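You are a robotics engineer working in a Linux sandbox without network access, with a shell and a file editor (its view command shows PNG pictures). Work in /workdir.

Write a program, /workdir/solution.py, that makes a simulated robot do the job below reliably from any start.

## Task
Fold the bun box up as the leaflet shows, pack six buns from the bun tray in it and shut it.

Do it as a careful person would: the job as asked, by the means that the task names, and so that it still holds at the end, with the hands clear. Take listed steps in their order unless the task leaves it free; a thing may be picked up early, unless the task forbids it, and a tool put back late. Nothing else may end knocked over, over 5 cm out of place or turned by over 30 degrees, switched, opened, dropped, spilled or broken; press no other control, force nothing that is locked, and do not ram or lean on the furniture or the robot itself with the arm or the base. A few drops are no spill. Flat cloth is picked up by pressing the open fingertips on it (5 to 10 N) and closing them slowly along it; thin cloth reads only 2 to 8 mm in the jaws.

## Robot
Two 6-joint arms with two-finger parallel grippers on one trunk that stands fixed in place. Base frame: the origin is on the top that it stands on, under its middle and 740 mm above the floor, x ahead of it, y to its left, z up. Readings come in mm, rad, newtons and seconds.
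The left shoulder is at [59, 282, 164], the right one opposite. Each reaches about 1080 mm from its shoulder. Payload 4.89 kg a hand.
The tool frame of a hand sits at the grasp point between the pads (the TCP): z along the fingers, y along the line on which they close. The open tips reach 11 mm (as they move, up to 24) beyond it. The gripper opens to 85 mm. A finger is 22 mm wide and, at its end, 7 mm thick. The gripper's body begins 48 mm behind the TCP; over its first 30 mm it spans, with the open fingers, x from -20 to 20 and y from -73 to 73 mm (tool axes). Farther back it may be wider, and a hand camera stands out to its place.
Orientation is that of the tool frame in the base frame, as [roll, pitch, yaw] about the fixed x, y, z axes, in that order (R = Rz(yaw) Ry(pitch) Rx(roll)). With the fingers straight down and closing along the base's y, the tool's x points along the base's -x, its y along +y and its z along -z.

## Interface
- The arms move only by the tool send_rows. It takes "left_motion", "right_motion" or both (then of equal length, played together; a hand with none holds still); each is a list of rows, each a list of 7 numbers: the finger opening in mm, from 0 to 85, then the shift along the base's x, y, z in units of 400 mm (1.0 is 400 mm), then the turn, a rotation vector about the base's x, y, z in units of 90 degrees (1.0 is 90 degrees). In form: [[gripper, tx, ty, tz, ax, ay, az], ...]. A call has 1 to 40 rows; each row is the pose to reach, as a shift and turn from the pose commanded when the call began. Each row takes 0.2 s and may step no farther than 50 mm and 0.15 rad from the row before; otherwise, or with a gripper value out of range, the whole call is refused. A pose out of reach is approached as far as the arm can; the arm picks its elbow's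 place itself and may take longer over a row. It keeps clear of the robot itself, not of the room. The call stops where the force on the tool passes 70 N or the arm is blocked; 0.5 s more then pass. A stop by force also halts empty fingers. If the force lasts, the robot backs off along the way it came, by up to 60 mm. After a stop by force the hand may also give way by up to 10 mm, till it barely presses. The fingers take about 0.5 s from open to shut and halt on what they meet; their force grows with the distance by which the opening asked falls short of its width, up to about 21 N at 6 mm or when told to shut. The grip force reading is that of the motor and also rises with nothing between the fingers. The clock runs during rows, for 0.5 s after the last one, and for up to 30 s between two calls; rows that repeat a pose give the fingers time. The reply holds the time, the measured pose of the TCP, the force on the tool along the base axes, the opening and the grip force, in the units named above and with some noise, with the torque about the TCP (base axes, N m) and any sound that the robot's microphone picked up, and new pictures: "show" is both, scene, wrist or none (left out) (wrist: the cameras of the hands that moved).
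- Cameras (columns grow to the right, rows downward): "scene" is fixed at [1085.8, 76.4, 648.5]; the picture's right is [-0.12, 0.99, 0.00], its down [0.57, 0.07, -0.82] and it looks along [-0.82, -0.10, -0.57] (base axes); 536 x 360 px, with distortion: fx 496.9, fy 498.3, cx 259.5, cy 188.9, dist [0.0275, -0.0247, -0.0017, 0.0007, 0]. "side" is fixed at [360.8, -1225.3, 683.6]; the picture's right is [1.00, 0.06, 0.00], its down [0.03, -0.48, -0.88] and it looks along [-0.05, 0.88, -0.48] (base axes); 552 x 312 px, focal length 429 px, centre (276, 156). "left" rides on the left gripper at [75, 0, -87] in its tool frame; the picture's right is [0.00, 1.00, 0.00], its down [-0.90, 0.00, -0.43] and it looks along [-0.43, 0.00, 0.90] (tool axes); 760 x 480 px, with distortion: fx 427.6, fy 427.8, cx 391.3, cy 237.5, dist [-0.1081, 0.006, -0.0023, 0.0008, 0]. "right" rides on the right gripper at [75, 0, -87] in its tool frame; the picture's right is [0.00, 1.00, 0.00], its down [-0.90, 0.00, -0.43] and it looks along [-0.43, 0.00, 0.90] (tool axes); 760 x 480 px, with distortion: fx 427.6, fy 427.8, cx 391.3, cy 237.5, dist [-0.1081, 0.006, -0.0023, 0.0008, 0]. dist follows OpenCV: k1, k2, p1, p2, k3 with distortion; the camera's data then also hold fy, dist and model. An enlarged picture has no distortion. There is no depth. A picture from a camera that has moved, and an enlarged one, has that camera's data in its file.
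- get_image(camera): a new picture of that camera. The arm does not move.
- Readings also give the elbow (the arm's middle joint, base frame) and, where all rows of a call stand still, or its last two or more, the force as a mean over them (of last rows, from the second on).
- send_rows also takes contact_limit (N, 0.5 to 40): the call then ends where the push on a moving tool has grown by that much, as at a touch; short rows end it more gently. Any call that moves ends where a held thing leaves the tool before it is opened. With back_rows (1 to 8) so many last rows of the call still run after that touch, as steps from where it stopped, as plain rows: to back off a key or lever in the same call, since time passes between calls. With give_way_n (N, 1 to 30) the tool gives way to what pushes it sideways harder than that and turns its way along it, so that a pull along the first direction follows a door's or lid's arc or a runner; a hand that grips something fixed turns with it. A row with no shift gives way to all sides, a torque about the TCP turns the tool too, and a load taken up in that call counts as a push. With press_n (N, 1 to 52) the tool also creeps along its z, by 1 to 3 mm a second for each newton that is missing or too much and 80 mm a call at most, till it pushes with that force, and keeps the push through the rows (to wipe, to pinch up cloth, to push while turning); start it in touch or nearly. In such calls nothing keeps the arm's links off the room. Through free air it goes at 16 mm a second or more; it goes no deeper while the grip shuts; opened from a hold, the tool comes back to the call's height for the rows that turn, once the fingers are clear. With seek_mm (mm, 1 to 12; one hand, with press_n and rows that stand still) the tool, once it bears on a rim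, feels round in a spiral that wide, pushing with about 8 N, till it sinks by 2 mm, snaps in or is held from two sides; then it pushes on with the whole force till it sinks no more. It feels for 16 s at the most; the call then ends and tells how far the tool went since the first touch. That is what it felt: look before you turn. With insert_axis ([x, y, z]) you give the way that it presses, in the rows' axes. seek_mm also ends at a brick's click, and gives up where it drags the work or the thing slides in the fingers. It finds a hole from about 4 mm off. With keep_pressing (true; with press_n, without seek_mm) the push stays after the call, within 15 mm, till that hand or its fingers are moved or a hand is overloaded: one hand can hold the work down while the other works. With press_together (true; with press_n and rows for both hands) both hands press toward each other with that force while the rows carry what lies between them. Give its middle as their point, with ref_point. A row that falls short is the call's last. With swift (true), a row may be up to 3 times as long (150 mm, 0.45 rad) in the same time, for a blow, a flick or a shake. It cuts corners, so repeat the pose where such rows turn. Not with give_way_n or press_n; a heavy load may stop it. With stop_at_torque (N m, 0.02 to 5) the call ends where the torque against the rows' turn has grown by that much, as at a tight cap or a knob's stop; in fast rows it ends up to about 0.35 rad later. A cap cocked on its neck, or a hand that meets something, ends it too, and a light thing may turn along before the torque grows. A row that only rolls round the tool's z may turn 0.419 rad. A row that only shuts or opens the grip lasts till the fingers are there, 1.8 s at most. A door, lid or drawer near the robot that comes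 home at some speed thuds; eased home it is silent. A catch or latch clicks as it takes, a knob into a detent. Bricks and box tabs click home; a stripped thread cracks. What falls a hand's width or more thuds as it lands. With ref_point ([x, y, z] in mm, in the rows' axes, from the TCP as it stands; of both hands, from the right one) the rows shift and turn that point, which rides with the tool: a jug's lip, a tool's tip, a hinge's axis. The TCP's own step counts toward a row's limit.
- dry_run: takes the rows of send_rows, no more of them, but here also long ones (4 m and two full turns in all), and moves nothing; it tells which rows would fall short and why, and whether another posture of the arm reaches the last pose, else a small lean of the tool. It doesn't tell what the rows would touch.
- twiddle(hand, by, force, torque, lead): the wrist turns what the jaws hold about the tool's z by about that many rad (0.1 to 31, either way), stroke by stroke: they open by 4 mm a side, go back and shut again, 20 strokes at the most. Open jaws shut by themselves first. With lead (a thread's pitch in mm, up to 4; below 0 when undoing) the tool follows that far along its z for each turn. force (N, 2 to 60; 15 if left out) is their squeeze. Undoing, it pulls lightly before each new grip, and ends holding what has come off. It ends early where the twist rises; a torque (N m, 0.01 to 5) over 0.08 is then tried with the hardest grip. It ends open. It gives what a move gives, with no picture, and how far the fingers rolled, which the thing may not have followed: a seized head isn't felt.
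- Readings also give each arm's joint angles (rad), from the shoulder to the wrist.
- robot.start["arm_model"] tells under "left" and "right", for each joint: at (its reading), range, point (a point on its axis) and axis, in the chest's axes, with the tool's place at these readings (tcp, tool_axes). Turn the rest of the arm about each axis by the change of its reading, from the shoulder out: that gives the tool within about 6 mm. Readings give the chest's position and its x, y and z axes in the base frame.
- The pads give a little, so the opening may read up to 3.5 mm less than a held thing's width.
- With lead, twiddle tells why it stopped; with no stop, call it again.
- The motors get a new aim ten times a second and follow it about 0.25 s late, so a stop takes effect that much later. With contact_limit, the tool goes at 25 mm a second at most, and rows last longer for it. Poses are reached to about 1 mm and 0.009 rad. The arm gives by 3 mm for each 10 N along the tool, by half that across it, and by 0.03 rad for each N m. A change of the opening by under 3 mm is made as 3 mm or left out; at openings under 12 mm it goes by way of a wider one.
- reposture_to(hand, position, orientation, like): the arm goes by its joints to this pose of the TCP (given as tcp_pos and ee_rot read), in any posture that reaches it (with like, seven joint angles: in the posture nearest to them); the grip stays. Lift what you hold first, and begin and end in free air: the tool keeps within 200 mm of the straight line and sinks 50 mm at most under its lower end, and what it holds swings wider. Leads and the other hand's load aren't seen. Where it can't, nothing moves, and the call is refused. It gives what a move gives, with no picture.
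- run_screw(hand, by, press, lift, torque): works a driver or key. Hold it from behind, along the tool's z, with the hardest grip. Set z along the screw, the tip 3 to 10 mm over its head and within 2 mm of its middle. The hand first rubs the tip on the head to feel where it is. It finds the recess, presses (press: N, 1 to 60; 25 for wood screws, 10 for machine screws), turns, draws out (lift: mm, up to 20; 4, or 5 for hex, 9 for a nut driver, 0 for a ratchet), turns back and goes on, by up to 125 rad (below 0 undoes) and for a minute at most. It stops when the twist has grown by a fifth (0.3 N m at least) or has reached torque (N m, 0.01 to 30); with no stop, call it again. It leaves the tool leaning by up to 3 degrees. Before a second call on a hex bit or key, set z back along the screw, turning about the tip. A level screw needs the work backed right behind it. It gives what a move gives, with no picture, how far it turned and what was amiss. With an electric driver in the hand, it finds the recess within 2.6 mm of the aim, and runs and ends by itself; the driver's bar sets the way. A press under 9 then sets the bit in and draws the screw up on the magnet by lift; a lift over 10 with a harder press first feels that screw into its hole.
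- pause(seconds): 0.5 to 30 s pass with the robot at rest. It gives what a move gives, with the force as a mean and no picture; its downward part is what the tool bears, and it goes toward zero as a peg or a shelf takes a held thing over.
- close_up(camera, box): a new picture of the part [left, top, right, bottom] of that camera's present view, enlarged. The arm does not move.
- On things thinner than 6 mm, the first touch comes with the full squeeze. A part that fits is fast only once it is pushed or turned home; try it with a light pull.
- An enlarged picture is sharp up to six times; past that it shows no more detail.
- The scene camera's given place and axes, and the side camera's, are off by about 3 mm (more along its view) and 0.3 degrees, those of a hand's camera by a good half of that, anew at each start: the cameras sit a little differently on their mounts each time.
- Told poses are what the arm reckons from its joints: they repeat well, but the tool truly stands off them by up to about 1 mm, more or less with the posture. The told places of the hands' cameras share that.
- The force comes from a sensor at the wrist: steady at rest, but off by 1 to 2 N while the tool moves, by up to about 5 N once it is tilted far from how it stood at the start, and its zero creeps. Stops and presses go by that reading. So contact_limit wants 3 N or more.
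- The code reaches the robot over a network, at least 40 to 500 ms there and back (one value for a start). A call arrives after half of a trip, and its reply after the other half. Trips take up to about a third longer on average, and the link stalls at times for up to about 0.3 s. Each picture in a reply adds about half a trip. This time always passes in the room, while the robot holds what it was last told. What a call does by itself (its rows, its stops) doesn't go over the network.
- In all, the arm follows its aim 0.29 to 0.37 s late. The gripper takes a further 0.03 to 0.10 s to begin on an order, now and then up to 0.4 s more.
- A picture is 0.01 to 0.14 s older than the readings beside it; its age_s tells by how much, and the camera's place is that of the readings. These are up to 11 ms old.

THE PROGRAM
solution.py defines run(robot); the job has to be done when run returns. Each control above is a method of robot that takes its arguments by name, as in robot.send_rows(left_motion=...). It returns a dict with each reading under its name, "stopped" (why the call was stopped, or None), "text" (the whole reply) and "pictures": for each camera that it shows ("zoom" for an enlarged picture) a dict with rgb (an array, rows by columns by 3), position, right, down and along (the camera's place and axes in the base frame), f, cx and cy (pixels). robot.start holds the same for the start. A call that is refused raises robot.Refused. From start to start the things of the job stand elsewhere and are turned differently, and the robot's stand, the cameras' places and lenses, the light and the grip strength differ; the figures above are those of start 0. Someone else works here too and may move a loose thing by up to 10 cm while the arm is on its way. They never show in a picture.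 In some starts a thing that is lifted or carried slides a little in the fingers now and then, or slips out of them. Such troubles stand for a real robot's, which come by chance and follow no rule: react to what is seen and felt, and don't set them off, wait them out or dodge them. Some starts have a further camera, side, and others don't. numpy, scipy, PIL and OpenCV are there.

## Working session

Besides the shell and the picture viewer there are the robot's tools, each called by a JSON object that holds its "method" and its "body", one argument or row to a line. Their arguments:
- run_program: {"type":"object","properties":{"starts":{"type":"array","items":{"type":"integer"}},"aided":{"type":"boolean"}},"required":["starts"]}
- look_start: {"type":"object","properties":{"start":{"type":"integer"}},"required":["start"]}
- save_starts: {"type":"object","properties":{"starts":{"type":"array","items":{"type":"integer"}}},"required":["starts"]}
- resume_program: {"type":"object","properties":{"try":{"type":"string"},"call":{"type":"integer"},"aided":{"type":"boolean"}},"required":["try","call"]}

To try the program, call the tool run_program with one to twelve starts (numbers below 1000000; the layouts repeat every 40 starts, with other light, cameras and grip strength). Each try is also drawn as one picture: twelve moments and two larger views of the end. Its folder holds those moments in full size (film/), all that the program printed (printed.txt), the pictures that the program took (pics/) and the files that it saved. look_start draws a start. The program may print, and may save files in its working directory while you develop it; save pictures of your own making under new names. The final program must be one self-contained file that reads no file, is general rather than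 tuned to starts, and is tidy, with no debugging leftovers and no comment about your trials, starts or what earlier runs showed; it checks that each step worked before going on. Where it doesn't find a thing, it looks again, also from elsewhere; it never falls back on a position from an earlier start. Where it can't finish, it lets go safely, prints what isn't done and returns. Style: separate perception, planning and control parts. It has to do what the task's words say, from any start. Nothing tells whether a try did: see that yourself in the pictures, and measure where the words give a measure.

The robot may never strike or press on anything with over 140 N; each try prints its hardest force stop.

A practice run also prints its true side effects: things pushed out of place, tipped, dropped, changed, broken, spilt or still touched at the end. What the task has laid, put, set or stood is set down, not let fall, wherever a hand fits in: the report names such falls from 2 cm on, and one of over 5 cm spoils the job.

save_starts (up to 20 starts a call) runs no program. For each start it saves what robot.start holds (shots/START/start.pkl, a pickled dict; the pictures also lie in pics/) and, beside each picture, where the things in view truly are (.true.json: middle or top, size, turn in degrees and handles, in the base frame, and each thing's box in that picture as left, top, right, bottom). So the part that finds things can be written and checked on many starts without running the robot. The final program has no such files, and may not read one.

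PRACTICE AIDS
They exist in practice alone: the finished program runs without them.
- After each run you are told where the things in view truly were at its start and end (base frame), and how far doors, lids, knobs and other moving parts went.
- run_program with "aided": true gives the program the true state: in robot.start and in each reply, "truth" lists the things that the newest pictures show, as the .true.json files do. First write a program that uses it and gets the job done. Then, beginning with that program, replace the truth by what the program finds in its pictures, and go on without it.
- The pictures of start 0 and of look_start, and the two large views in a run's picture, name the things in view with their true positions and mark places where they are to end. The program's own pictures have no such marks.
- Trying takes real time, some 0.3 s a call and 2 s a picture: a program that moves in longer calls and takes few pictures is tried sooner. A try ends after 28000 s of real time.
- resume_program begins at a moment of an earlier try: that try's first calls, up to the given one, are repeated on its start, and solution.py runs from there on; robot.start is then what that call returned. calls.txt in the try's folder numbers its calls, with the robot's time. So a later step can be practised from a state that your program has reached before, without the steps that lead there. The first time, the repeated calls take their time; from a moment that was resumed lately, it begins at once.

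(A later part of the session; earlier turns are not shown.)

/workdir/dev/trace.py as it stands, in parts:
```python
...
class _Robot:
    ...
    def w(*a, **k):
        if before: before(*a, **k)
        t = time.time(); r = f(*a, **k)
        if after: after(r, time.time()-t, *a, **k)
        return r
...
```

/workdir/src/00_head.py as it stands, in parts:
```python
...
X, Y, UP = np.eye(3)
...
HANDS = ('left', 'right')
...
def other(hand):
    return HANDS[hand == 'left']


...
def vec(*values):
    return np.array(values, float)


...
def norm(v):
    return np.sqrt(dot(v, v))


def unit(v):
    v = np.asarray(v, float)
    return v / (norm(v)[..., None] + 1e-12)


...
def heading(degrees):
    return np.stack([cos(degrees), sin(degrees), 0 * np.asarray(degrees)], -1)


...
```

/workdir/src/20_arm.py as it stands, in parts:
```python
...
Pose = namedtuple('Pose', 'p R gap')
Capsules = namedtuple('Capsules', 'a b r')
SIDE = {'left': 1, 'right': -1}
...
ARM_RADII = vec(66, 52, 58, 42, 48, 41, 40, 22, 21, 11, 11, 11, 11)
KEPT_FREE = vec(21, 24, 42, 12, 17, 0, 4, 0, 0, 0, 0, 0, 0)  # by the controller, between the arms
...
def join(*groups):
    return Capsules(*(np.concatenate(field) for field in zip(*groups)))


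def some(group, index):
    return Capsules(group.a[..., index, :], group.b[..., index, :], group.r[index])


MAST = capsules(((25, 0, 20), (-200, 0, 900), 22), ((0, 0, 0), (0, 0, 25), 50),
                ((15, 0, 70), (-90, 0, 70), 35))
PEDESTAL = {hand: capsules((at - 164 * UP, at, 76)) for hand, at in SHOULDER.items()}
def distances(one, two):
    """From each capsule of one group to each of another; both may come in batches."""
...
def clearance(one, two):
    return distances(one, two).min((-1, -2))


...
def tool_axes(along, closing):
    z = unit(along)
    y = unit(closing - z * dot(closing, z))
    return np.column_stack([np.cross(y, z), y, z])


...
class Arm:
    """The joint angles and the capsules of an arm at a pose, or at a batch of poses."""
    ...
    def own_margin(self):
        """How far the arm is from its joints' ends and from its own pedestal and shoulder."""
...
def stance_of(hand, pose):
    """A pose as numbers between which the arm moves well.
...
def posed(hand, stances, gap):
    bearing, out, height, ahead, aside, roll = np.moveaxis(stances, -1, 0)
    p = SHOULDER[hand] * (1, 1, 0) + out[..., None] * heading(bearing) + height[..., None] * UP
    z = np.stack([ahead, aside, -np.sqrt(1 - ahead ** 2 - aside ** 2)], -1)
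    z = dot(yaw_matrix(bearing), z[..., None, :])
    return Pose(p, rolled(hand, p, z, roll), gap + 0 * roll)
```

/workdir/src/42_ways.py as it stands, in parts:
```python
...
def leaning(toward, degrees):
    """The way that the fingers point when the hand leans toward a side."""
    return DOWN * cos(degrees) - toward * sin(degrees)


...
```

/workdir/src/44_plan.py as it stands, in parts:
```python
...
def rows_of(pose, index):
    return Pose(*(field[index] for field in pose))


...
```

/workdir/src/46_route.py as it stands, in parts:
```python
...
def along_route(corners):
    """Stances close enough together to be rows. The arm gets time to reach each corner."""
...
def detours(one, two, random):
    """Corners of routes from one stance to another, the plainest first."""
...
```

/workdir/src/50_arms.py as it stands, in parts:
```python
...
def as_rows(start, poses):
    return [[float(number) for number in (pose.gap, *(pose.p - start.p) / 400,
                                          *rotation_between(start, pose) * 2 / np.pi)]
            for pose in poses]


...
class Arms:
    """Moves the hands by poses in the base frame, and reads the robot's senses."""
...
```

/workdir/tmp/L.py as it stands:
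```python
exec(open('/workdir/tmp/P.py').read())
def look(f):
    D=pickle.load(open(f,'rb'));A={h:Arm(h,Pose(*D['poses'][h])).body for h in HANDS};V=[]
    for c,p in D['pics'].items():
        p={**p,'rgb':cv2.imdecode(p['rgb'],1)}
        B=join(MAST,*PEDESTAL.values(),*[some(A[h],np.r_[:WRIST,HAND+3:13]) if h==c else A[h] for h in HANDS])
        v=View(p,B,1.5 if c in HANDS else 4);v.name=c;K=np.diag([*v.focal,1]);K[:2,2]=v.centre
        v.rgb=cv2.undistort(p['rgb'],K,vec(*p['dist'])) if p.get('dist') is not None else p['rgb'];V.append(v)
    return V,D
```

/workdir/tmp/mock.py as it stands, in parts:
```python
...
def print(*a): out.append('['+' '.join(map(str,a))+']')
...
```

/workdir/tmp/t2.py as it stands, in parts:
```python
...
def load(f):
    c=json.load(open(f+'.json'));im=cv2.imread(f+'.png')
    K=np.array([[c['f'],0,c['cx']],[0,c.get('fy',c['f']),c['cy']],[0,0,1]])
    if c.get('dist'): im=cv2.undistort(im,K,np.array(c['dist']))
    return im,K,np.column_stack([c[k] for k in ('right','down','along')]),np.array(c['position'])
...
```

View /workdir/runs/058_start245/film.png

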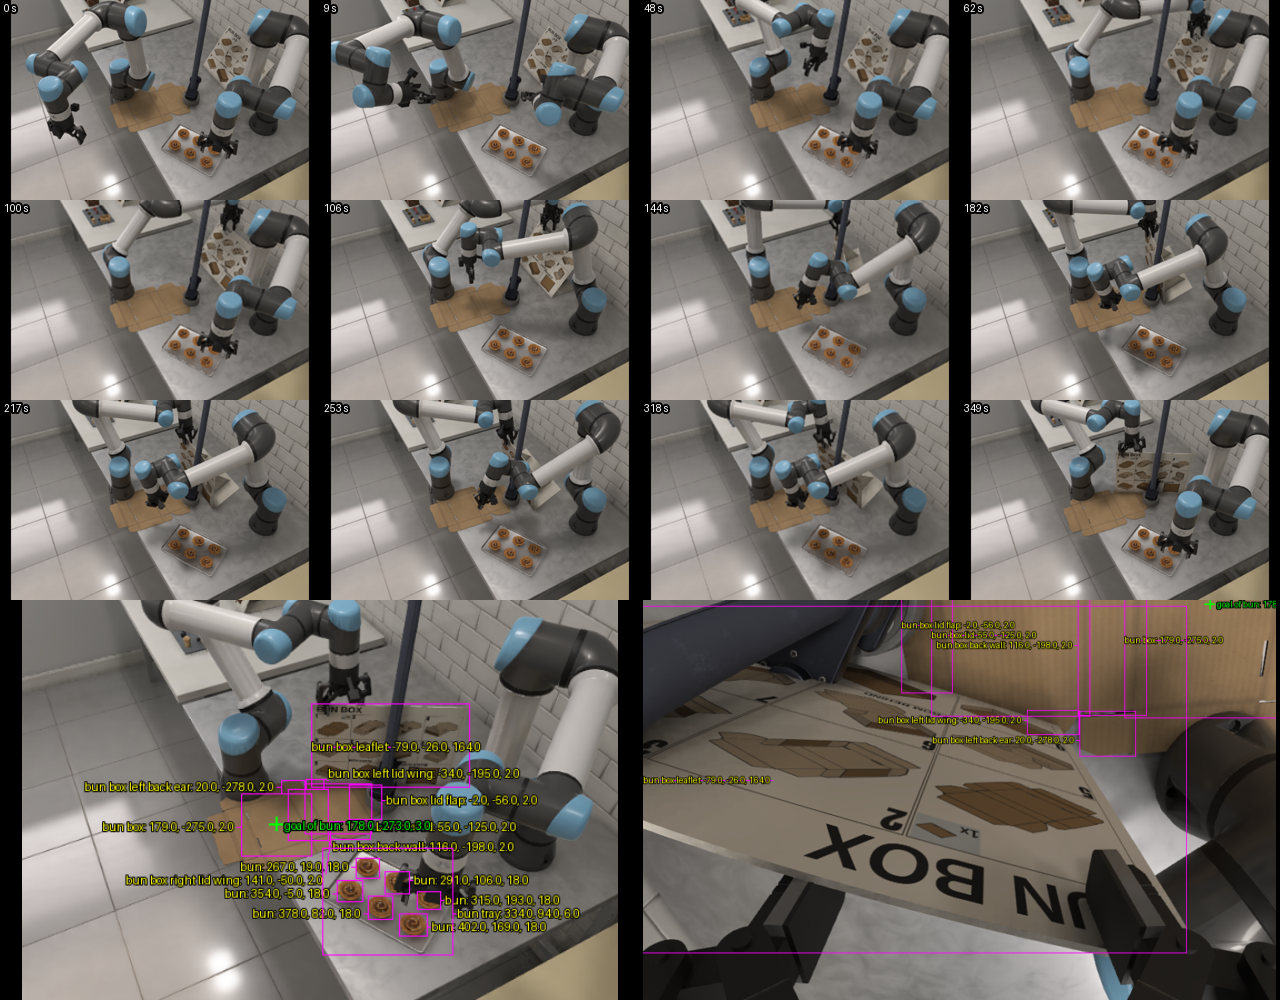

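```bash
cd /workdir; ./lg 058_start245 13 40 | cut -c1-220; for s in 241 247 249 251 254 256 259 268; do echo == $s; grep -h -E "LEAFLET|LGRIP|take_edge" runs/058_start$s/log.txt | sed 's/^\[\([0-9]*\)[0-9|]*\] */\1 /; s/  */ /g; s/slide_leaflet.//; s/O \[[^]]*\]//' | cut -c1-150 | head -9; done
```

```text
13 travel l 13 [582.3 86.8 298.4] F [-0.2,-0.3,0.2] g 85.1 0.1 
15 travel r 14 [315.2 -415.7 317.7] F [-0.2,-0.1,0.4] g 85.1 0.0 
15 LGRIP right [-100.1 132.5 265.] [42.3 -12.6 -89.7] 50.75 [-204.6 140.6 41.2] [-264.8 87.9 41.2]
17 travel r 40 [108. 122.2 329.8] F [0.1,0.3,-0.5] g 65.9 0.0 
19 travel r 28 [-197.4 488.5 359.1] F [0.8,-0.1,-1.2] g 65.9 0.1 
21 travel r 7 [-106.2 658.3 349.] F [0.6,-0.3,-1.6] g 65.9 0.1 
23 take_edge r 17 [-106.3 658.9 265.6] F [1.0,-0.3,-0.4] g 65.9 0.1 
24 grip r 3 [-105.9 658.1 267.] F [1.1,0.1,3.3] g 12.2 40.9 
25 slide_leaflet r 11 [-185.6 657.3 266.7] F [2.8,1.8,4.3] g 12.2 40.6 
26 grip r 3 [-185.8 656.2 267.5] F [0.4,-0.4,-0.9] g 66.6 0.0 right hand out of reach,approached as far as the arm can: row 1 (row 1: the arm cant take that pose from this posture; short by 0.0 mm and 0.052 rad)
26 Trying again: the arm cant take that pose from this posture (right hand).
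26 LEARN the arm cant take that pose from this posture (right hand)
26 nearest (np.int64(3),np.int64(2)) 281
26 Trying again: no way for the arms.
26 Trying again: no way for the arms.
26 Trying again: no way for the arms.
26 Trying again: no way for the arms.
26 Trying again: no way for the arms.
26 Trying again: no way for the arms.
29 look5 fit [140.5 -252.1 40.7] share 0.95 sd 4.6 ERR [-2.5 0.9 -0.3] tilt 0 0.1s {}
31 travel l 19 [8.3 44. 239.8] F [0.4,-0.1,0.3] g 85.1 0.0 
34 look6 fit [141.2 -255.6 40.4] share 0.90 sd 2.4 ERR [-1.8 -2.6 -0.6] tilt 0 0.1s {}
34 PLANNED 13 True cost 2400 59s
34 PLAN right wall left cost 129 lean 18 (array([-55. ,44.1,22.4]),36) [141.2 -255.6 40.4]
36 travel l 19 [168.5 36. 175.1] F [1.2,0.0,0.3] g 0.0 31.8 
38 travel r 32 [-187. 435. 294.5] F [2.2,1.9,8.7] g 6.4 40.4 r8: the force on the tool passed its limit at 70 N (the readings are from after the stop) 
38 Trying again: the right hand: r8: the force on the tool passed its limit at 70 N (the readings are from after the stop); the commanded pose is now the measured one.
== 241
11 LEAFLET [-110.1 119.8 47.8] 0.5 13.8s
15 LGRIP right [-145.1 139.6 262.6] [ 42.3 -42.5 -80. ] 13.0 [-110.1 119.8 47.8] [-197.4 23.6 47.8]
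21 take_edge r 17 [-126. 452.2 262.7] F [1.0, 0.4, 0.8]  g 66.0 0.1 
22 take_edge/grip r 3 [-125.9 452.1 262.5] F [1.3, 0.0, 1.0]  g 3.1 20.2 
42 LEAFLET [-194.6 20.1 48.2] 0.6 7.6s
581 LGRIP right [-145.1 139.6 262.6] [ 42.3 -42.5 -80. ] 13.0 [-194.6 20.1 48.2] [-110.1 119.8 47.8]
587 take_edge r 17 [-156.7 -518.4 262.8] F [0.2, 0.2, 0.3]  g 65.7 0.1 
588 take_edge/grip r 3 [-156.7 -518.2 262.6] F [1.5, 0.0, 0.8]  g 3.1 20.0 
608 LEAFLET [-105.3 112.9 46.5] 0.6 1.0s
== 247
11 LEAFLET [-162.1 115.2 36.6] 0.6 28.4s
15 LGRIP right [180. 127.4 265.9] [ 0. 5.2 -99.9] 71.0 [-162.1 115.2 36.6] [-246.4 52.7 36.6]
25 take_edge r 18 [-106.1 484.6 265.7] F [0.0, -0.4, -0.3]  g 65.9 0.0 
26 take_edge/grip r 3 [-105.9 484.8 266.5] F [-1.1, -0.8, 2.9]  g 15.9 24.4 
46 LEAFLET [-233. 41.6 36.9] 0.6 1.0s
600 LGRIP right [-20.4 134.4 262. ] [ 84.8 -7.4 -52.5] 54.5 [-233. 41.6 36.9] [-162.1 115.2 36.6]
606 take_edge r 18 [108. 699.2 267.9] F [-0.9, 0.6, -1.3]  g 66.2 0.1 stopped in row 18 (right hand): TOUCH 
608 take_edge/leave_edge r 4 [107.9 699.6 347.6] F [-0.3, 1.0, -1.8]  g 66.2 0.1 
627 LEAFLET [-236. 41.6 36.1] 0.6 0.8s
== 249
11 LEAFLET [-160.9 171.1 44.1] 0.5 26.0s
15 LGRIP right [-145.1 128.3 265.1] [ 42.3 4.7 -90.5] 75.0 [-160.9 171.1 44.1] [-236.3 98. 44.1]
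21 take_edge r 17 [-24.6 538.9 265. ] F [0.1, 0.1, 0.4]  g 66.0 0.0 
22 take_edge/grip r 3 [-24.4 538.9 266.7] F [-0.3, 0.7, 4.7]  g 16.8 34.0 
42 LEAFLET [-210.6 86.8 43.7] 0.5 1.5s
578 LGRIP right [-145.1 128.3 265.1] [ 42.3 4.7 -90.5] 75.0 [-210.6 86.8 43.7] [-160.9 171.1 44.1]
584 take_edge r 18 [-137.3 -573.5 264.9] F [0.3, 0.9, 0.5]  g 66.5 0.0 
585 take_edge/grip r 3 [-137. -572.4 265.9] F [0.5, 1.7, 4.4]  g 18.0 33.6 
607 LEAFLET [-153.5 146.8 44.2] 0.5 1.2s
== 251
11 LEAFLET [-172.7 123.2 47. ] 0.6 24.3s
15 LGRIP right [-20.4 136.5 261.5] [ 84.8 -16.4 -50.4] 34.5 [-172.7 123.2 47. ] [-227.3 64.7 47. ]
39 LEAFLET [-174.6 123. 47.5] 0.6 3.4s
43 LGRIP right [-20.4 136.5 261.5] [ 84.8 -16.4 -50.4] 34.5 [-174.6 123. 47.5] [-227.3 64.7 47. ]
69 LEAFLET [-173.1 124.5 47.5] 0.6 1.1s
73 LGRIP right [-20.4 136.5 261.5] [ 84.8 -16.4 -50.4] 34.5 [-173.1 124.5 47.5] [-227.3 64.7 47. ]
97 LEAFLET [-173.1 124.5 47.5] 0.6 1.2s
101 LGRIP right [-20.4 136.5 261.5] [ 84.8 -16.4 -50.4] 34.5 [-173.1 124.5 47.5] [-227.3 64.7 47. ]
125 LEAFLET [-174.6 123. 47.9] 0.6 2.0s
== 254
11 LEAFLET [-176.8 28.3 35.1] 0.6 18.1s
15 LGRIP right [-17. 136.4 262.7] [ 70.7 -21.9 -67.2] 31.25 [-176.8 28.3 35.1] [-242.2 -17.7 35.1]
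21 take_edge r 17 [ 60.3 571.1 262.6] F [-0.9, 2.4, -0.1]  g 65.9 0.1 
22 take_edge/grip r 3 [ 60.1 570.2 263.1] F [0.1, 1.4, 2.4]  g 7.8 29.0 
42 LEAFLET [-235.2 -14.2 36.9] 0.5 3.5s
607 LGRIP right [ 24.6 138.6 260.6] [ 84.8 -24.9 -46.8] 16.75 [-235.2 -14.2 36.9] [-176.8 28.3 35.1]
613 take_edge r 17 [ -97.9 -449.2 270.9] F [-0.3, 2.7, -0.1]  g 65.5 0.1 stopped in row 17 (right hand): TOUCH 
615 take_edge/leave_edge r 4 [ -97.2 -448.9 345.4] F [0.2, 2.9, 0.1]  g 65.5 0.1 
632 LEAFLET [-233.7 -14.2 36.9] 0.5 1.2s
== 256
11 LEAFLET [-179.3 181.9 43.4] 0.5 14.1s
15 LGRIP right [-62. 133.5 263.4] [ 70.7 -9.8 -70. ] 53.5 [-179.3 181.9 43.4] [-255.6 109.8 43.4]
21 take_edge r 17 [-33.4 558.1 263.6] F [0.5, 0.4, -0.7]  g 66.0 0.0 
22 take_edge/grip r 3 [-33.1 557.6 264.3] F [1.5, 0.9, 2.5]  g 12.5 30.8 
44 LEAFLET [-244. 107. 44.8] 0.5 6.5s
636 LGRIP right [-20.4 136.5 261.5] [ 84.8 -16.4 -50.4] 34.5 [-244. 107. 44.8] [-179.3 181.9 43.4]
658 LEAFLET [-243.4 107.8 45.2] 0.5 0.8s
662 LGRIP right [-20.4 136.5 261.5] [ 84.8 -16.4 -50.4] 34.5 [-243.4 107.8 45.2] [-179.3 181.9 43.4]
686 LEAFLET [-243.8 107.2 44.8] 0.5 1.1s
== 259
11 LEAFLET [-164.1 126.4 51.2] 0.6 33.2s
15 LGRIP right [-20.4 138.6 260.6] [ 84.8 -24.9 -46.8] 14.5 [-164.1 126.4 51.2] [-214.2 64. 51.2]
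44 LEAFLET [-162.6 126.4 50.9] 0.6 1.2s
63 LEAFLET [-162.1 125.3 50.4] 0.6 1.9s
82 LEAFLET [-163.6 125.8 50.5] 0.6 1.2s
101 LEAFLET [-162.8 125.4 50.4] 0.6 1.4s
120 LEAFLET [-162.4 126.1 50.9] 0.6 1.1s
139 LEAFLET [-163.4 125.5 50.5] 0.6 1.1s
== 268
11 LEAFLET [-176.9 61.9 42.9] 0.5 31.4s
15 LGRIP right [-20.4 138.6 260.6] [ 84.8 -24.9 -46.8] 14.5 [-176.9 61.9 42.9] [-235.5 7.5 42.9]
23 take_edge r 17 [-232.3 423.3 270.5] F [-2.4, 2.8, -0.6]  g 65.9 0.0 stopped in row 17 (right hand): TOUCH 
25 take_edge/leave_edge r 4 [-232.9 421.9 345.8] F [-2.2, 2.6, -1.1]  g 65.9 0.1 
42 LEAFLET [-177.4 61.9 43.6] 0.5 1.4s
46 LGRIP right [-20.4 138.6 260.6] [ 84.8 -24.9 -46.8] 14.5 [-177.4 61.9 43.6] [-235.5 7.5 42.9]
54 take_edge r 17 [-234.2 422.6 271.4] F [-2.6, 2.4, -0.8]  g 65.9 0.1 stopped in row 17 (right hand): TOUCH 
56 take_edge/leave_edge r 4 [-235.1 421.9 346.2] F [-2.6, 2.8, -1.3]  g 65.9 0.0 
73 LEAFLET [-176.4 60.7 42.5] 0.5 1.3s
```

```bash
cd /workdir; cat > tmp/r2.py <<'E'
exec(open('/workdir/tmp/L.py').read())
N='sh ua el fa w1 w2 body palm cam k1 k2 f1 f2'.split()
for f in sorted(glob.glob('/workdir/runs/'+sys.argv[1]+'*/refusals.pkl')):
    for why,(a,b) in pickle.load(open(f,'rb')):
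        a,b=Capsules(*a),Capsules(*b)
        if 'body' in why:
            F=join(MAST,*PEDESTAL.values());M=distances(a,F);M[:2,3:]=999;i,j=np.unravel_index(M.argmin(),M.shape)
            # nearest point along mast
            t=np.linspace(0,1,91)[:,None];pts=MAST.a[0]+t*(MAST.b[0]-MAST.a[0]);d=distances(some(a,[i]),Capsules(pts,pts,np.zeros(91)))[0];k=d.argmin()
            u=np.linspace(0,1,21)[:,None];q=a.a[i]+u*(a.b[i]-a.a[i]);kk=norm(q-pts[k]).argmin()
            print(f.split('/')[3],N[i],j,round(M.min()),'others',M[:,0].round()[3:9],'at',pts[k],'dir',unit(q[kk]-pts[k]).round(2)*100,'u',kk/20)
        elif 'other' in why:
            M=distances(a,b)-KEPT_FREE[:,None]-KEPT_FREE;o=np.argsort(M.ravel())[:4]
            print(f.split('/')[3],[(N[i//13],N[i%13],round(M.ravel()[i])) for i in o])
E
python3 tmp/r2.py 058; grep -h DRY runs/058_start25[169]/log.txt | sed 's/row [0-9, ]* (/(/' | cut -c1-150; cat tmp/lg3.py
```

```text
058_start251 fa 0 50 others [ 50. 141. 228. 265. 247. 275.] at [-100.     0.   508.9] dir [-78. -59. -21.] u 0.55
058_start251 fa 0 52 others [ 52. 142. 230. 267. 248. 276.] at [-100.     0.   508.9] dir [-77. -60. -21.] u 0.55
058_start251 fa 0 51 others [ 51. 140. 229. 265. 247. 274.] at [-100.     0.   508.9] dir [-77. -61. -22.] u 0.55
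058_start251 fa 0 51 others [ 51. 140. 229. 265. 247. 274.] at [-100.     0.   508.9] dir [-77. -60. -21.] u 0.55
058_start251 fa 0 51 others [ 51. 137. 226. 262. 244. 273.] at [-102.5    0.   518.7] dir [-75. -62. -22.] u 0.55
058_start251 fa 0 53 others [ 53. 140. 230. 265. 247. 275.] at [-100.     0.   508.9] dir [-76. -61. -21.] u 0.55
058_start256 [('body', 'w1', 14), ('body', 'fa', 15), ('w2', 'w1', 24), ('w2', 'fa', 29)]
058_start256 [('body', 'fa', 20), ('body', 'w1', 25), ('w2', 'fa', 32), ('w2', 'w1', 33)]
058_start256 w2 0 -4 others [107.  20.  -4. 107. 112.  68.] at [-65.   0. 372.] dir [ 62. -77.  15.] u 0.0
058_start256 w2 0 -4 others [107.  20.  -4. 107. 112.  68.] at [-65.   0. 372.] dir [ 62. -77.  15.] u 0.0
058_start256 fa 0 39 others [ 39. 194. 262. 319. 304. 334.] at [-87.5   0.  460. ] dir [-85. -49. -19.] u 0.4
058_start256 fa 0 47 others [ 47. 197. 267. 321. 304. 334.] at [-90.    0.  469.8] dir [-82. -52. -24.] u 0.4
058_start259 fa 0 53 others [ 53. 130. 223. 253. 233. 264.] at [-102.5    0.   518.7] dir [-80. -56. -23.] u 0.6
058_start259 fa 0 53 others [ 53. 130. 223. 253. 233. 264.] at [-102.5    0.   518.7] dir [-80. -56. -23.] u 0.6
058_start259 fa 0 53 others [ 53. 130. 223. 253. 233. 264.] at [-102.5    0.   518.7] dir [-80. -56. -23.] u 0.6
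058_start259 fa 0 53 others [ 53. 130. 223. 253. 233. 264.] at [-102.5    0.   518.7] dir [-80. -56. -23.] u 0.6
058_start259 fa 0 53 others [ 53. 142. 230. 263. 243. 267.] at [-102.5    0.   518.7] dir [-77. -60. -23.] u 0.55
058_start259 fa 0 53 others [ 53. 142. 230. 263. 243. 282.] at [-102.5    0.   518.7] dir [-77. -60. -23.] u 0.55
[22|67|199] DRY right hand would fall short: (row 1: the arm would meet the robot's body; short by 4.0 mm and 0.0 rad; another posture of the arm reac
[50|132|318] DRY right hand would fall short: (row 1: the arm would meet the robot's body; short by 10.0 mm and 0.0 rad; another posture of the arm re
[78|199|434] DRY right hand would fall short: (row 1: the arm would meet the robot's body; short by 15.0 mm and 0.0 rad; another posture of the arm re
[108|274|568] DRY right hand would fall short: (row 1: the arm would meet the robot's body; short by 15.0 mm and 0.0 rad; another posture of the arm r
[132|329|661] DRY right hand would fall short: (row 26: the arm would meet the robot's body; short by 3.0 mm and 0.017 rad; no clear posture reaches t
[137|346|687] DRY right hand would fall short: (row 1: the arm would meet the robot's body; short by 13.0 mm and 0.0 rad; another posture of the arm r
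[430|927|1744] DRY left hand would fall short: (row 1: the arm would meet the other arm; short by 28.0 mm and 0.035 rad; an
[431|927|1744] DRY left hand would fall short: (row 2: the arm would meet the robot's body; short by 11.0 mm and 0.017 rad; another posture of the arm
[432|927|1745] DRY left hand would fall short: (row 2: the arm would meet the robot's body; short by 11.0 mm and 0.017 rad; another posture of the arm
[641|1394|2330] DRY right hand would fall short: (row 11: the arm would meet the robot's body; short by 13.0 mm and 0.0 rad; no clear posture reaches 
[669|1452|2372] DRY right hand would fall short: (row 10: the arm would meet the robot's body; short by 4.0 mm and 0.0 rad; no clear posture reaches t
[20|55|199] DRY right hand would fall short: (row 9: the arm would meet the robot's body; short by 6.0 mm and 0.07 rad; no clear posture reaches the l
[21|55|200] DRY right hand would fall short: (row 9: the arm would meet the robot's body; short by 6.0 mm and 0.07 rad; no clear posture reaches the l
[22|55|201] DRY right hand would fall short: (row 9: the arm would meet the robot's body; short by 6.0 mm and 0.07 rad; no clear posture reaches the l
[23|55|202] DRY right hand would fall short: (row 9: the arm would meet the robot's body; short by 6.0 mm and 0.07 rad; no clear posture reaches the l
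[24|55|208] DRY right hand would fall short: (row 12: the arm would meet the robot's body; short by 0.0 mm and 0.157 rad; no clear posture reaches the
[25|55|213] DRY right hand would fall short: (row 14: the arm would meet the robot's body; short by 17.0 mm and 0.052 rad; no clear posture reaches th
import sys
exec(open('/workdir/tmp/lg1.py').read().split('for n in map')[0])
for n in map(int,sys.argv[1:]):
    w=W[n];room=Room(w['edge'],w['leaflet'],w['tray'],list(to_world(w['tray'],TRAY_PLACES)))
    goal,gain=leaflet_aside(room);there=room.having(leaflet=goal);room.keep_within(there);things=room.things(room.board)
    print(n,'leaflet',w['leaflet'],'shift',np.round(norm(goal-w['leaflet'])),'foot depth',np.round(room.inside(to_world(w['leaflet'],[(-210,0,0),(210,0,0)]))),'mast at',to_local(w['leaflet'],vec(-45,0,0))[:2],np.round(there.swings['left']))
    ways=list(itertools.product(range(-180,181,30),(-58,-45,-25,0,25,45,58),(0,10,20,31),(1,-1)))
    grips=[LeafletGrip(*x) for x in ways];poses=stack([g.poses for g in grips])
    for hand in HANDS:
        ps=[parts(each,Arm(hand, placed(each.leaflet, poses)),things) for each in (room,there)]
        m={k:np.minimum(*[p[k].min(1) for p in ps]) for k in ps[0]};t=np.min(list(m.values()),0)
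        if t.max()<-30: continue
        print(n,'  ',hand,(t>0).sum(),[(ways[i],{k:round(float(v[i])) for k,v in m.items() if v[i]<t[i]+8}) for i in np.argsort(-t)[:2]])
```

```bash
cd /workdir; cat > dev/e40.py <<'E'
import time,pickle
def run(robot):
    A=Arms(robot);rnd=np.random.default_rng(int(abs(A.aim['left'].p[0])*10));t0=time.time();data=[]
    pole=some(MAST,[0])
    while time.time()-t0<200:
        d=HANDS[rnd.integers(2)];s=other(d);now=A.aim[d];st=stance_of(d,now);S=Arm(s,A.aim[s]).body
        rest=join(S,some(MAST,[1,2]),PEDESTAL[s])
        p=vec(rnd.uniform(-420,330),rnd.uniform(-300,300),rnd.uniform(40,450))
        R=tool_axes(leaning(heading(rnd.uniform(0,360)),rnd.choice([0,0,12,24,45])),heading(rnd.uniform(0,360)))
        B=Arm(d,Pose(p,R,0));D=distances(B.body,pole)[:,0]
        if not 70<D.min()<100: continue
        way=unit(rnd.normal(0,1,3))
        P=Pose(p+np.arange(24)[:,None]*5*way,np.broadcast_to(R,(24,3,3)),np.zeros(24));B=Arm(d,P)
        m=clearance(B.body,pole)
        if m[-1]>0 or np.minimum(clearance(some(B.body,slice(2,None)),rest)-50,B.own_margin()).min()<5 or P.p[:,2].min()<20: continue
        if distances(B.body,pole)[-1,:,0].argmin()>3 and rnd.random()<.5: continue
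        one=stance_of(d,rows_of(P,0));ok=None
        for corners in list(itertools.islice(detours(st,one,rnd),60))[::3]:
            Q=posed(d,along_route(corners),0);C=Arm(d,Q)
            if np.minimum.reduce([clearance(C.body,pole)-30,clearance(some(C.body,slice(2,None)),rest)-10,C.own_margin()+35]).min()>35: ok=Q;break
        if ok is None: continue
        idx=np.int_(np.linspace(0,len(ok.gap)-1,17))[1:]
        rows=[rows_of(ok,k) for k in idx]+[rows_of(P,k) for k in range(24)]
        try: t=robot.dry_run(**{d+'_motion':as_rows(now,rows)})['text']
        except robot.Refused as e: t='REF '+str(e)
        data.append(dict(hand=d,P=tuple(P),text=t))
    pickle.dump(data,open('cal.pkl','wb'));print(len(data))
E
./mk src/*.py dev/e40.py
```

```text
(no output)
```

{"method": "run_program", "body": {
  "starts": [2,6]
}}

```text
start 2: the program ran to its end; ended at 141 s after 88 calls; force stops 0; side effects: none; picture: runs/059_start2/film.png
truly, at the start (base frame, mm): bun box middle [398.0, -159.0, 2.0], turned 87.0 degrees; bun middle [301.0, 208.0, 18.0], turned 84.0 degrees; bun box inside top [396.0, -159.0, 3.0], turned 87.0 degrees; bun middle [221.0, 249.0, 18.0], turned -50.0 degrees; bun middle [423.0, 247.0, 18.0], turned 151.0 degrees; bun middle [343.0, 288.0, 18.0], turned 17.0 degrees; bun middle [381.0, 167.0, 18.0], turned -142.0 degrees; bun middle [263.0, 329.0, 18.0], turned -117.0 degrees; bun box right front ear middle [504.0, -39.0, 2.0], turned to -0.0 degrees (shut 90.0, open 0.0); bun box inner wall middle [555.0, -166.0, 2.0], turned to -0.0 degrees (shut 90.0, open 0.0); bun box wall top middle [526.0, -165.0, 2.0], turned to -0.0 degrees (shut 90.0, open 0.0); bun box front wall middle [498.0, -164.0, 2.0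], turned to -0.0 degrees (shut 90.0, open 0.0); bun box right side middle [404.0, -34.0, 2.0], turned to 0.0 degrees (shut 90.0, open 0.0); bun box right back ear middle [305.0, -30.0, 2.0], turned to 0.0 degrees (shut 90.0, open 0.0); bun box left front ear middle [492.0, -288.0, 2.0], turned to -0.0 degrees (shut 90.0, open 0.0); bun box back wall middle [298.0, -154.0, 2.0], turned to -0.0 degrees (shut 90.0, open 0.0)
truly, at the end (base frame, mm): bun box middle [398.0, -159.0, 2.0], turned 87.0 degrees; bun middle [301.0, 208.0, 18.0], turned 84.0 degrees; bun box inside top [396.0, -159.0, 3.0], turned 87.0 degrees; bun middle [221.0, 249.0, 18.0], turned -50.0 degrees; bun middle [423.0, 247.0, 18.0], turned 151.0 degrees; bun middle [343.0, 288.0, 18.0], turned 17.0 degrees; bun middle [381.0, 167.0, 18.0], turned -142.0 degrees; bun middle [263.0, 329.0, 18.0], turned -117.0 degrees; bun box right front ear middle [504.0, -39.0, 2.0], turned to -0.0 degrees (shut 90.0, open 0.0); bun box inner wall middle [555.0, -166.0, 2.0], turned to -0.0 degrees (shut 90.0, open 0.0); bun box wall top middle [526.0, -165.0, 2.0], turned to -0.0 degrees (shut 90.0, open 0.0); bun box front wall middle [498.0, -164.0, 2.0], turned to -0.0 degrees (shut 90.0, open 0.0); bun box right side middle [404.0, -34.0, 2.0], turned to 0.0 degrees (shut 90.0, open 0.0); bun box right back ear middle [305.0, -30.0, 2.0], turned to 0.0 degrees (shut 90.0, open 0.0); bun box left front ear middle [492.0, -288.0, 2.0], turned to -0.0 degrees (shut 90.0, open 0.0); bun box back wall middle [298.0, -154.0, 2.0], turned to -0.0 degrees (shut 90.0, open 0.0)
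truly, parts that move: bun box right front ear turns from 90 (shut) to 0 (open) degrees: -0 at the start, -0 to -0 on the way, -0 at the end; bun box inner wall turns from 90 (shut) to 0 (open) degrees: -0 at the start, -0 to -0 on the way, -0 at the end; bun box wall top turns from 90 (shut) to 0 (open) degrees: -0 at the start, -0 to -0 on the way, -0 at the end; bun box front wall turns from 90 (shut) to 0 (open) degrees: -0 at the start, -0 to -0 on the way, -0 at the end; bun box right side turns from 90 (shut) to 0 (open) degrees: 0 at the start, 0 to 0 on the way, 0 at the end; bun box right back ear turns from 90 (shut) to 0 (open) degrees: 0 at the start, 0 to 0 on the way, 0 at the end; bun box left front ear turns from 90 (shut) to 0 (open) degrees: -0 at the start, -0 to -0 on the way, -0 at the end; bun box back wall turns from 90 (shut) to 0 (open) degrees: -0 at the start, -0 to -0 on the way, -0 at the end
88

start 6: the program ran to its end; ended at 123 s after 91 calls; force stops 0; side effects: none; picture: runs/059_start6/film.png
truly, at the start (base frame, mm): bun box middle [335.0, -95.0, 2.0], turned 91.0 degrees; bun middle [320.0, 281.0, 18.0], turned -164.0 degrees; bun box inside top [334.0, -95.0, 3.0], turned 91.0 degrees; bun middle [261.0, 168.0, 18.0], turned 129.0 degrees; bun middle [148.0, 226.0, 18.0], turned -72.0 degrees; bun middle [234.0, 254.0, 18.0], turned 62.0 degrees; bun middle [347.0, 195.0, 18.0], turned -97.0 degrees; bun middle [176.0, 140.0, 18.0], turned -5.0 degrees; bun box right front ear middle [433.0, 32.0, 2.0], turned to -0.0 degrees (shut 90.0, open 0.0); bun box wall top middle [464.0, -92.0, 2.0], turned to -0.0 degrees (shut 90.0, open 0.0); bun box inner wall middle [492.0, -92.0, 2.0], turned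 to -0.0 degrees (shut 90.0, open 0.0); bun box front wall middle [435.0, -93.0, 2.0], turned to -0.0 degrees (shut 90.0, open 0.0); bun box right side middle [333.0, 29.0, 2.0], turned to 0.0 degrees (shut 90.0, open 0.0); bun box left front ear middle [438.0, -217.0, 2.0], turned to -0.0 degrees (shut 90.0, open 0.0); bun box right back ear middle [233.0, 27.0, 2.0], turned to 0.0 degrees (shut 90.0, open 0.0); bun box back wall middle [236.0, -97.0, 2.0], turned to -0.0 degrees (shut 90.0, open 0.0)
truly, at the end (base frame, mm): bun box middle [335.0, -95.0, 2.0], turned 91.0 degrees; bun middle [320.0, 281.0, 18.0], turned -164.0 degrees; bun box inside top [334.0, -95.0, 3.0], turned 91.0 degrees; bun middle [261.0, 168.0, 18.0], turned 129.0 degrees; bun middle [148.0, 226.0, 18.0], turned -72.0 degrees; bun middle [234.0, 254.0, 18.0], turned 62.0 degrees; bun middle [347.0, 195.0, 18.0], turned -97.0 degrees; bun middle [176.0, 140.0, 18.0], turned -5.0 degrees; bun box right front ear middle [433.0, 32.0, 2.0], turned to -0.0 degrees (shut 90.0, open 0.0); bun box wall top middle [464.0, -92.0, 2.0], turned to -0.0 degrees (shut 90.0, open 0.0); bun box inner wall middle [492.0, -92.0, 2.0], turned to -0.0 degrees (shut 90.0, open 0.0); bun box front wall middle [435.0, -93.0, 2.0], turned to -0.0 degrees (shut 90.0, open 0.0); bun box right side middle [333.0, 29.0, 2.0], turned to 0.0 degrees (shut 90.0, open 0.0); bun box left front ear middle [438.0, -217.0, 2.0], turned to -0.0 degrees (shut 90.0, open 0.0); bun box right back ear middle [233.0, 27.0, 2.0], turned to 0.0 degrees (shut 90.0, open 0.0); bun box back wall middle [236.0, -97.0, 2.0], turned to -0.0 degrees (shut 90.0, open 0.0)
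truly, parts that move: bun box right front ear turns from 90 (shut) to 0 (open) degrees: -0 at the start, -0 to -0 on the way, -0 at the end; bun box wall top turns from 90 (shut) to 0 (open) degrees: -0 at the start, -0 to -0 on the way, -0 at the end; bun box inner wall turns from 90 (shut) to 0 (open) degrees: -0 at the start, -0 to -0 on the way, -0 at the end; bun box front wall turns from 90 (shut) to 0 (open) degrees: -0 at the start, -0 to -0 on the way, -0 at the end; bun box right side turns from 90 (shut) to 0 (open) degrees: 0 at the start, 0 to 0 on the way, 0 at the end; bun box left front ear turns from 90 (shut) to 0 (open) degrees: -0 at the start, -0 to -0 on the way, -0 at the end; bun box right back ear turns from 90 (shut) to 0 (open) degrees: 0 at the start, 0 to 0 on the way, 0 at the end; bun box back wall turns from 90 (shut) to 0 (open) degrees: -0 at the start, -0 to -0 on the way, -0 at the end
91
```

```bash
cd /workdir; cat > tmp/r3.py <<'E'
exec(open('/workdir/tmp/L.py').read())
import re,collections
from scipy.optimize import least_squares
N='sh ua el fa w1 w2 body palm cam k1 k2 f1 f2'.split()
B=[];F=[];cnt=collections.Counter()
for f in glob.glob('/workdir/runs/059*/cal.pkl'):
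    for d in pickle.load(open(f,'rb')):
        m=re.search(r'\(row (\d+): ([^;]*); short by ([\d.]+)',d['text']);P=Pose(*d['P'])
        at=lambda i:Arm(d['hand'],Pose(P.p[0]+(P.p[1]-P.p[0])*i,P.R[0],0)).body
        if not m: cnt['free']+=1;F.append(at(23));continue
        k=int(m[1])-17;cnt[m[2],k>0]+=1
        if k>0 and 'body' in m[2]: B.append(at(k-min(float(m[3])/5,1)))
print(cnt)
for f in sorted(glob.glob('/workdir/runs/058*/refusals.pkl')):
    B+=[Capsules(*a) for why,(a,b) in pickle.load(open(f,'rb')) if 'body' in why][:1]
S=lambda L:Capsules(np.array([b.a for b in L]),np.array([b.b for b in L]),ARM_RADII)
B,F=S(B),S(F)
def desc(X):
  out=[]
  for n in range(len(X.a)):
    a=Capsules(X.a[n],X.b[n],X.r);M=distances(a,some(MAST,[0]))[:,0];i=M.argmin()
    t=np.linspace(0,1,91)[:,None];pts=MAST.a[0]+t*(MAST.b[0]-MAST.a[0]);k=distances(some(a,[i]),Capsules(pts,pts,np.zeros(91)))[0].argmin()
    u=np.linspace(0,1,21)[:,None];q=a.a[i]+u*(a.b[i]-a.a[i]);kk=norm(q-pts[k]).argmin();w=unit(q[kk]-pts[k])
    out.append((N[i],round(abs(np.degrees(np.arctan2(w[1],w[0])))),round(pts[k][2]),round(M.min())))
  return sorted(out)
for name,g in itertools.groupby(desc(B),key=lambda x:x[0]): print(name,' '.join(f'{a}/{z}:{m}' for _,a,z,m in g))
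print('FREE',collections.Counter(x[0] for x in desc(F)))
E
python3 tmp/r3.py
```

```text
Counter({("the arm would meet the robot's body", True): 111, ('joint 6 at its end (1 is at the shoulder)', False): 44, 'free': 22, ("the arm can't take that pose from this posture", True): 1, ("the arm can't take that pose from this posture", False): 1})
body 41/392:-5 41/480:12 50/372:-3 52/499:8 55/499:19 59/284:-2 62/499:18 64/372:4 64/499:-5 64/548:-4 70/411:2 71/528:15 72/558:14 82/431:16 84/538:12 86/235:4 89/528:-2 94/489:-7 96/440:2 103/519:-5 111/577:17 113/509:-2 115/519:-5 118/538:-6 132/538:-5 139/450:4 139/519:-5 139/528:-3 149/558:-2 154/450:0 157/538:-3
cam 2/323:-7 3/352:-11 7/470:-8 25/411:-6 29/372:-11 29/499:2 31/343:-13 33/392:-6 47/538:-5 58/519:-5 65/372:-10 81/274:-9 106/460:-5
f1 60/382:21 141/372:4
f2 10/323:16 40/294:-1 47/372:-21 89/333:9
fa 143/509:50 145/519:53
k1 4/499:14 5/333:15 9/323:13 12/392:13 13/255:6 21/352:12 21/431:16 59/343:6 60/499:11 61/440:4 68/362:3 84/489:11 85/499:13 134/235:11
k2 17/235:11 19/167:5 34/411:7 53/225:12 56/421:16 86/206:10 89/313:9 94/333:11 97/509:9 98/411:13 108/304:9 113/460:6 117/206:11
palm 33/372:1 64/401:14
w1 68/548:17 87/626:12 89/519:13 89/548:13 90/489:13 91/333:12 92/431:13 94/372:13 95/323:11 98/489:11 100/528:9 104/372:9 105/538:9 109/382:9 109/675:6 114/362:7 118/607:5 120/577:4 122/411:6 124/352:4 125/597:2 126/528:3 135/460:2 152/352:7
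w2 0/607:-2 3/538:-5 6/607:-3 7/519:0 21/372:-5 49/489:0 51/372:-4 98/431:-5 102/460:9
FREE Counter({'cam': 11, 'w2': 4, 'body': 2, 'f1': 2, 'el': 1, 'f2': 1, 'palm': 1})
```

```bash
cd /workdir; python3 - <<'E'
s=open('dev/e40.py').read()
s=s.replace("p=vec(rnd.uniform(-420,330),rnd.uniform(-300,300),rnd.uniform(40,450))","p=vec(rnd.uniform(-550,400),-SIDE[d]*rnd.uniform(-100,400),rnd.uniform(40,450))")
s=s.replace("if not 70<D.min()<100: continue","if not 70<D.min()<100 or D.argmin()>3 or D[4:].min()<110: continue")
s=s.replace("        if distances(B.body,pole)[-1,:,0].argmin()>3 and rnd.random()<.5: continue\n","        if distances(B.body,pole)[-1,4:,0].min()<25 or abs(B.roll).max()>120: continue\n")
s=s.replace("clearance(C.body,pole)-30,","clearance(C.body,pole)-30,C.own_margin()+30,").replace("<200","<150")
open('dev/e41.py','w').write(s)
E
./mk src/*.py dev/e41.py
```

```text
(no output)
```

{"method": "run_program", "body": {
  "starts": [2]
}}

```text
start 2: the program ran to its end; ended at 0 s after 0 calls; force stops 0; side effects: none; picture: runs/060_start2/film.png
truly, at the start (base frame, mm): bun box middle [398.0, -159.0, 2.0], turned 87.0 degrees; bun middle [301.0, 208.0, 18.0], turned 84.0 degrees; bun box inside top [396.0, -159.0, 3.0], turned 87.0 degrees; bun middle [221.0, 249.0, 18.0], turned -50.0 degrees; bun middle [423.0, 247.0, 18.0], turned 151.0 degrees; bun middle [343.0, 288.0, 18.0], turned 17.0 degrees; bun middle [381.0, 167.0, 18.0], turned -142.0 degrees; bun middle [263.0, 329.0, 18.0], turned -117.0 degrees; bun box right front ear middle [504.0, -39.0, 2.0], turned to -0.0 degrees (shut 90.0, open 0.0); bun box inner wall middle [555.0, -166.0, 2.0], turned to -0.0 degrees (shut 90.0, open 0.0); bun box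 wall top middle [526.0, -165.0, 2.0], turned to -0.0 degrees (shut 90.0, open 0.0); bun box front wall middle [498.0, -164.0, 2.0], turned to -0.0 degrees (shut 90.0, open 0.0); bun box right side middle [404.0, -34.0, 2.0], turned to 0.0 degrees (shut 90.0, open 0.0); bun box right back ear middle [305.0, -30.0, 2.0], turned to 0.0 degrees (shut 90.0, open 0.0); bun box left front ear middle [492.0, -288.0, 2.0], turned to -0.0 degrees (shut 90.0, open 0.0); bun box back wall middle [298.0, -154.0, 2.0], turned to -0.0 degrees (shut 90.0, open 0.0)
truly, at the end (base frame, mm): bun box middle [398.0, -159.0, 2.0], turned 87.0 degrees; bun middle [301.0, 208.0, 18.0], turned 84.0 degrees; bun box inside top [396.0, -159.0, 3.0], turned 87.0 degrees; bun middle [221.0, 249.0, 18.0], turned -50.0 degrees; bun middle [423.0, 247.0, 18.0], turned 151.0 degrees; bun middle [343.0, 288.0, 18.0], turned 17.0 degrees; bun middle [381.0, 167.0, 18.0], turned -142.0 degrees; bun middle [263.0, 329.0, 18.0], turned -117.0 degrees; bun box right front ear middle [504.0, -39.0, 2.0], turned to -0.0 degrees (shut 90.0, open 0.0); bun box inner wall middle [555.0, -166.0, 2.0], turned to -0.0 degrees (shut 90.0, open 0.0); bun box wall top middle [526.0, -165.0, 2.0], turned to -0.0 degrees (shut 90.0, open 0.0); bun box front wall middle [498.0, -164.0, 2.0], turned to -0.0 degrees (shut 90.0, open 0.0); bun box right side middle [404.0, -34.0, 2.0], turned to 0.0 degrees (shut 90.0, open 0.0); bun box right back ear middle [305.0, -30.0, 2.0], turned to 0.0 degrees (shut 90.0, open 0.0); bun box left front ear middle [492.0, -288.0, 2.0], turned to -0.0 degrees (shut 90.0, open 0.0); bun box back wall middle [298.0, -154.0, 2.0], turned to -0.0 degrees (shut 90.0, open 0.0)
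truly, parts that move: bun box right front ear turns from 90 (shut) to 0 (open) degrees: -0 at the start, -0 to -0 on the way, -0 at the end; bun box inner wall turns from 90 (shut) to 0 (open) degrees: -0 at the start, -0 to -0 on the way, -0 at the end; bun box wall top turns from 90 (shut) to 0 (open) degrees: -0 at the start, -0 to -0 on the way, -0 at the end; bun box front wall turns from 90 (shut) to 0 (open) degrees: -0 at the start, -0 to -0 on the way, -0 at the end; bun box right side turns from 90 (shut) to 0 (open) degrees: 0 at the start, 0 to 0 on the way, 0 at the end; bun box right back ear turns from 90 (shut) to 0 (open) degrees: 0 at the start, 0 to 0 on the way, 0 at the end; bun box left front ear turns from 90 (shut) to 0 (open) degrees: -0 at the start, -0 to -0 on the way, -0 at the end; bun box back wall turns from 90 (shut) to 0 (open) degrees: -0 at the start, -0 to -0 on the way, -0 at the end
0
```

```bash
cd /workdir; sed -i "s#runs/059\*/cal#runs/060*/cal#" tmp/r3.py; python3 tmp/r3.py
```

```text
Counter()
fa 143/509:50 145/519:53
w2 51/372:-4
FREE Counter()
```

```bash
cd /workdir; sed -i "s#runs/060\*/cal#runs/059*/cal#" tmp/r3.py; cat >> tmp/r3.py <<'E'
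print('forearm distance at contacts:')
for X in (B,F):
  D=distances(X,some(MAST,[0]))[...,0]
  for n in np.argsort(D[:,3])[:14]:
    t=np.linspace(0,1,91)[:,None];pts=MAST.a[0]+t*(MAST.b[0]-MAST.a[0]);a=Capsules(X.a[n],X.b[n],X.r);k=distances(some(a,[3]),Capsules(pts,pts,np.zeros(91)))[0].argmin()
    u=np.linspace(0,1,21)[:,None];q=a.a[3]+u*(a.b[3]-a.a[3]);kk=norm(q-pts[k]).argmin();inw=unit(a.b[0]-a.a[0])
    print(D[n,:7].round(),'u',kk/20,'z',round(pts[k][2]),'inward',round(float(unit(pts[k]-q[kk])@inw),2), 'self',distances(some(a,slice(5,None)),some(a,slice(0,4))).min(0).round())
  print()
E
python3 tmp/r3.py | tail -32
```

```text
FREE Counter({'cam': 11, 'w2': 4, 'body': 2, 'f1': 2, 'el': 1, 'f2': 1, 'palm': 1})
forearm distance at contacts:
[354. 392. 346.   8.   2. 133. 142.] u 1.0 z 597 inward -0.92 self [458. 277. 271.  50.]
[352. 368. 327.   8.   2. 136. 148.] u 1.0 z 460 inward -0.95 self [383. 267. 273.  50.]
[353. 390. 347.   9.   3. 121. 116.] u 1.0 z 528 inward -0.9 self [417. 282. 281.  50.]
[349. 330. 296.  10.   4. 131. 138.] u 1.0 z 352 inward -0.85 self [310. 237. 273.  50.]
[353. 398. 354.  10.   4. 134. 146.] u 1.0 z 577 inward -0.86 self [396. 277. 271.  50.]
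[354. 400. 355.  11.   5. 132. 136.] u 1.0 z 607 inward -0.85 self [445. 277. 271.  50.]
[350. 365. 329.  12.   6. 133. 134.] u 1.0 z 411 inward -0.85 self [341. 251. 272.  50.]
[354. 396. 347.  12.   6. 127. 131.] u 1.0 z 675 inward -0.79 self [497. 278. 272.  50.]
[350. 305. 264.  12.   7. 144. 163.] u 0.95 z 362 inward -0.96 self [337. 251. 274.  50.]
[349. 345. 313.  13.   7. 121. 120.] u 1.0 z 362 inward -0.73 self [299. 235. 279.  50.]
[351. 410. 377.  15.   9. 115. 116.] u 1.0 z 528 inward -0.61 self [394. 272. 272.  50.]
[348. 358. 329.  15.   9. 111. 111.] u 1.0 z 372 inward -0.6 self [298. 234. 278.  50.]
[349. 360. 328.  15.   9. 121. 123.] u 1.0 z 382 inward -0.68 self [307. 237. 275.  50.]
[352. 410. 373.  15.   9. 122. 124.] u 1.0 z 538 inward -0.69 self [413. 273. 271.  50.]

[320. 280. 273. 123.  12.  -6.  68.] u 1.0 z 392 inward 0.96 self [375. 265. 273.  50.]
[329. 327. 320. 125.  13.  -3.  51.] u 1.0 z 528 inward 0.97 self [437. 277. 271.  50.]
[315. 267. 259. 125.  13.  -3.  50.] u 1.0 z 352 inward 0.97 self [341. 253. 274.  50.]
[336. 362. 458. 129.  85.  -4.  -4.] u 1.0 z 450 inward 0.58 self [253. 232. 271.  50.]
[275. -10. -23. 135. 305. 293. 307.] u 0.05 z 372 inward 0.98 self [ 75.  68. 230.  50.]
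[334. 355. 450. 141.  93.  -1.   0.] u 1.0 z 401 inward 0.59 self [223. 206. 273.  50.]
[323. 337. 385. 159.  56.  21.   3.] u 1.0 z 538 inward 0.93 self [362. 274. 271.  50.]
[333. 353. 458. 161.  90.  -0.  -0.] u 1.0 z 558 inward 0.74 self [238. 242. 274.  50.]
[339. 372. 478. 169. 123.  28.  27.] u 1.0 z 656 inward 0.55 self [389. 278. 272.  50.]
[298. 313. 315. 178.  66.  48.  49.] u 1.0 z 372 inward 0.97 self [305. 238. 273.  50.]
[327. 342. 472. 179. 108.  18.   6.] u 1.0 z 470 inward 0.73 self [272. 235. 271.  50.]
[297. 312. 318. 186.  73.  57.  60.] u 1.0 z 392 inward 0.97 self [329. 246. 273.  50.]
[296. 312. 349. 187.  79.  51.  33.] u 1.0 z 372 inward 0.95 self [281. 222. 273.  50.]
[309. 323. 385. 191. 120.  35.  -3.] u 1.0 z 284 inward 0.72 self [142. 128. 282.  50.]
```

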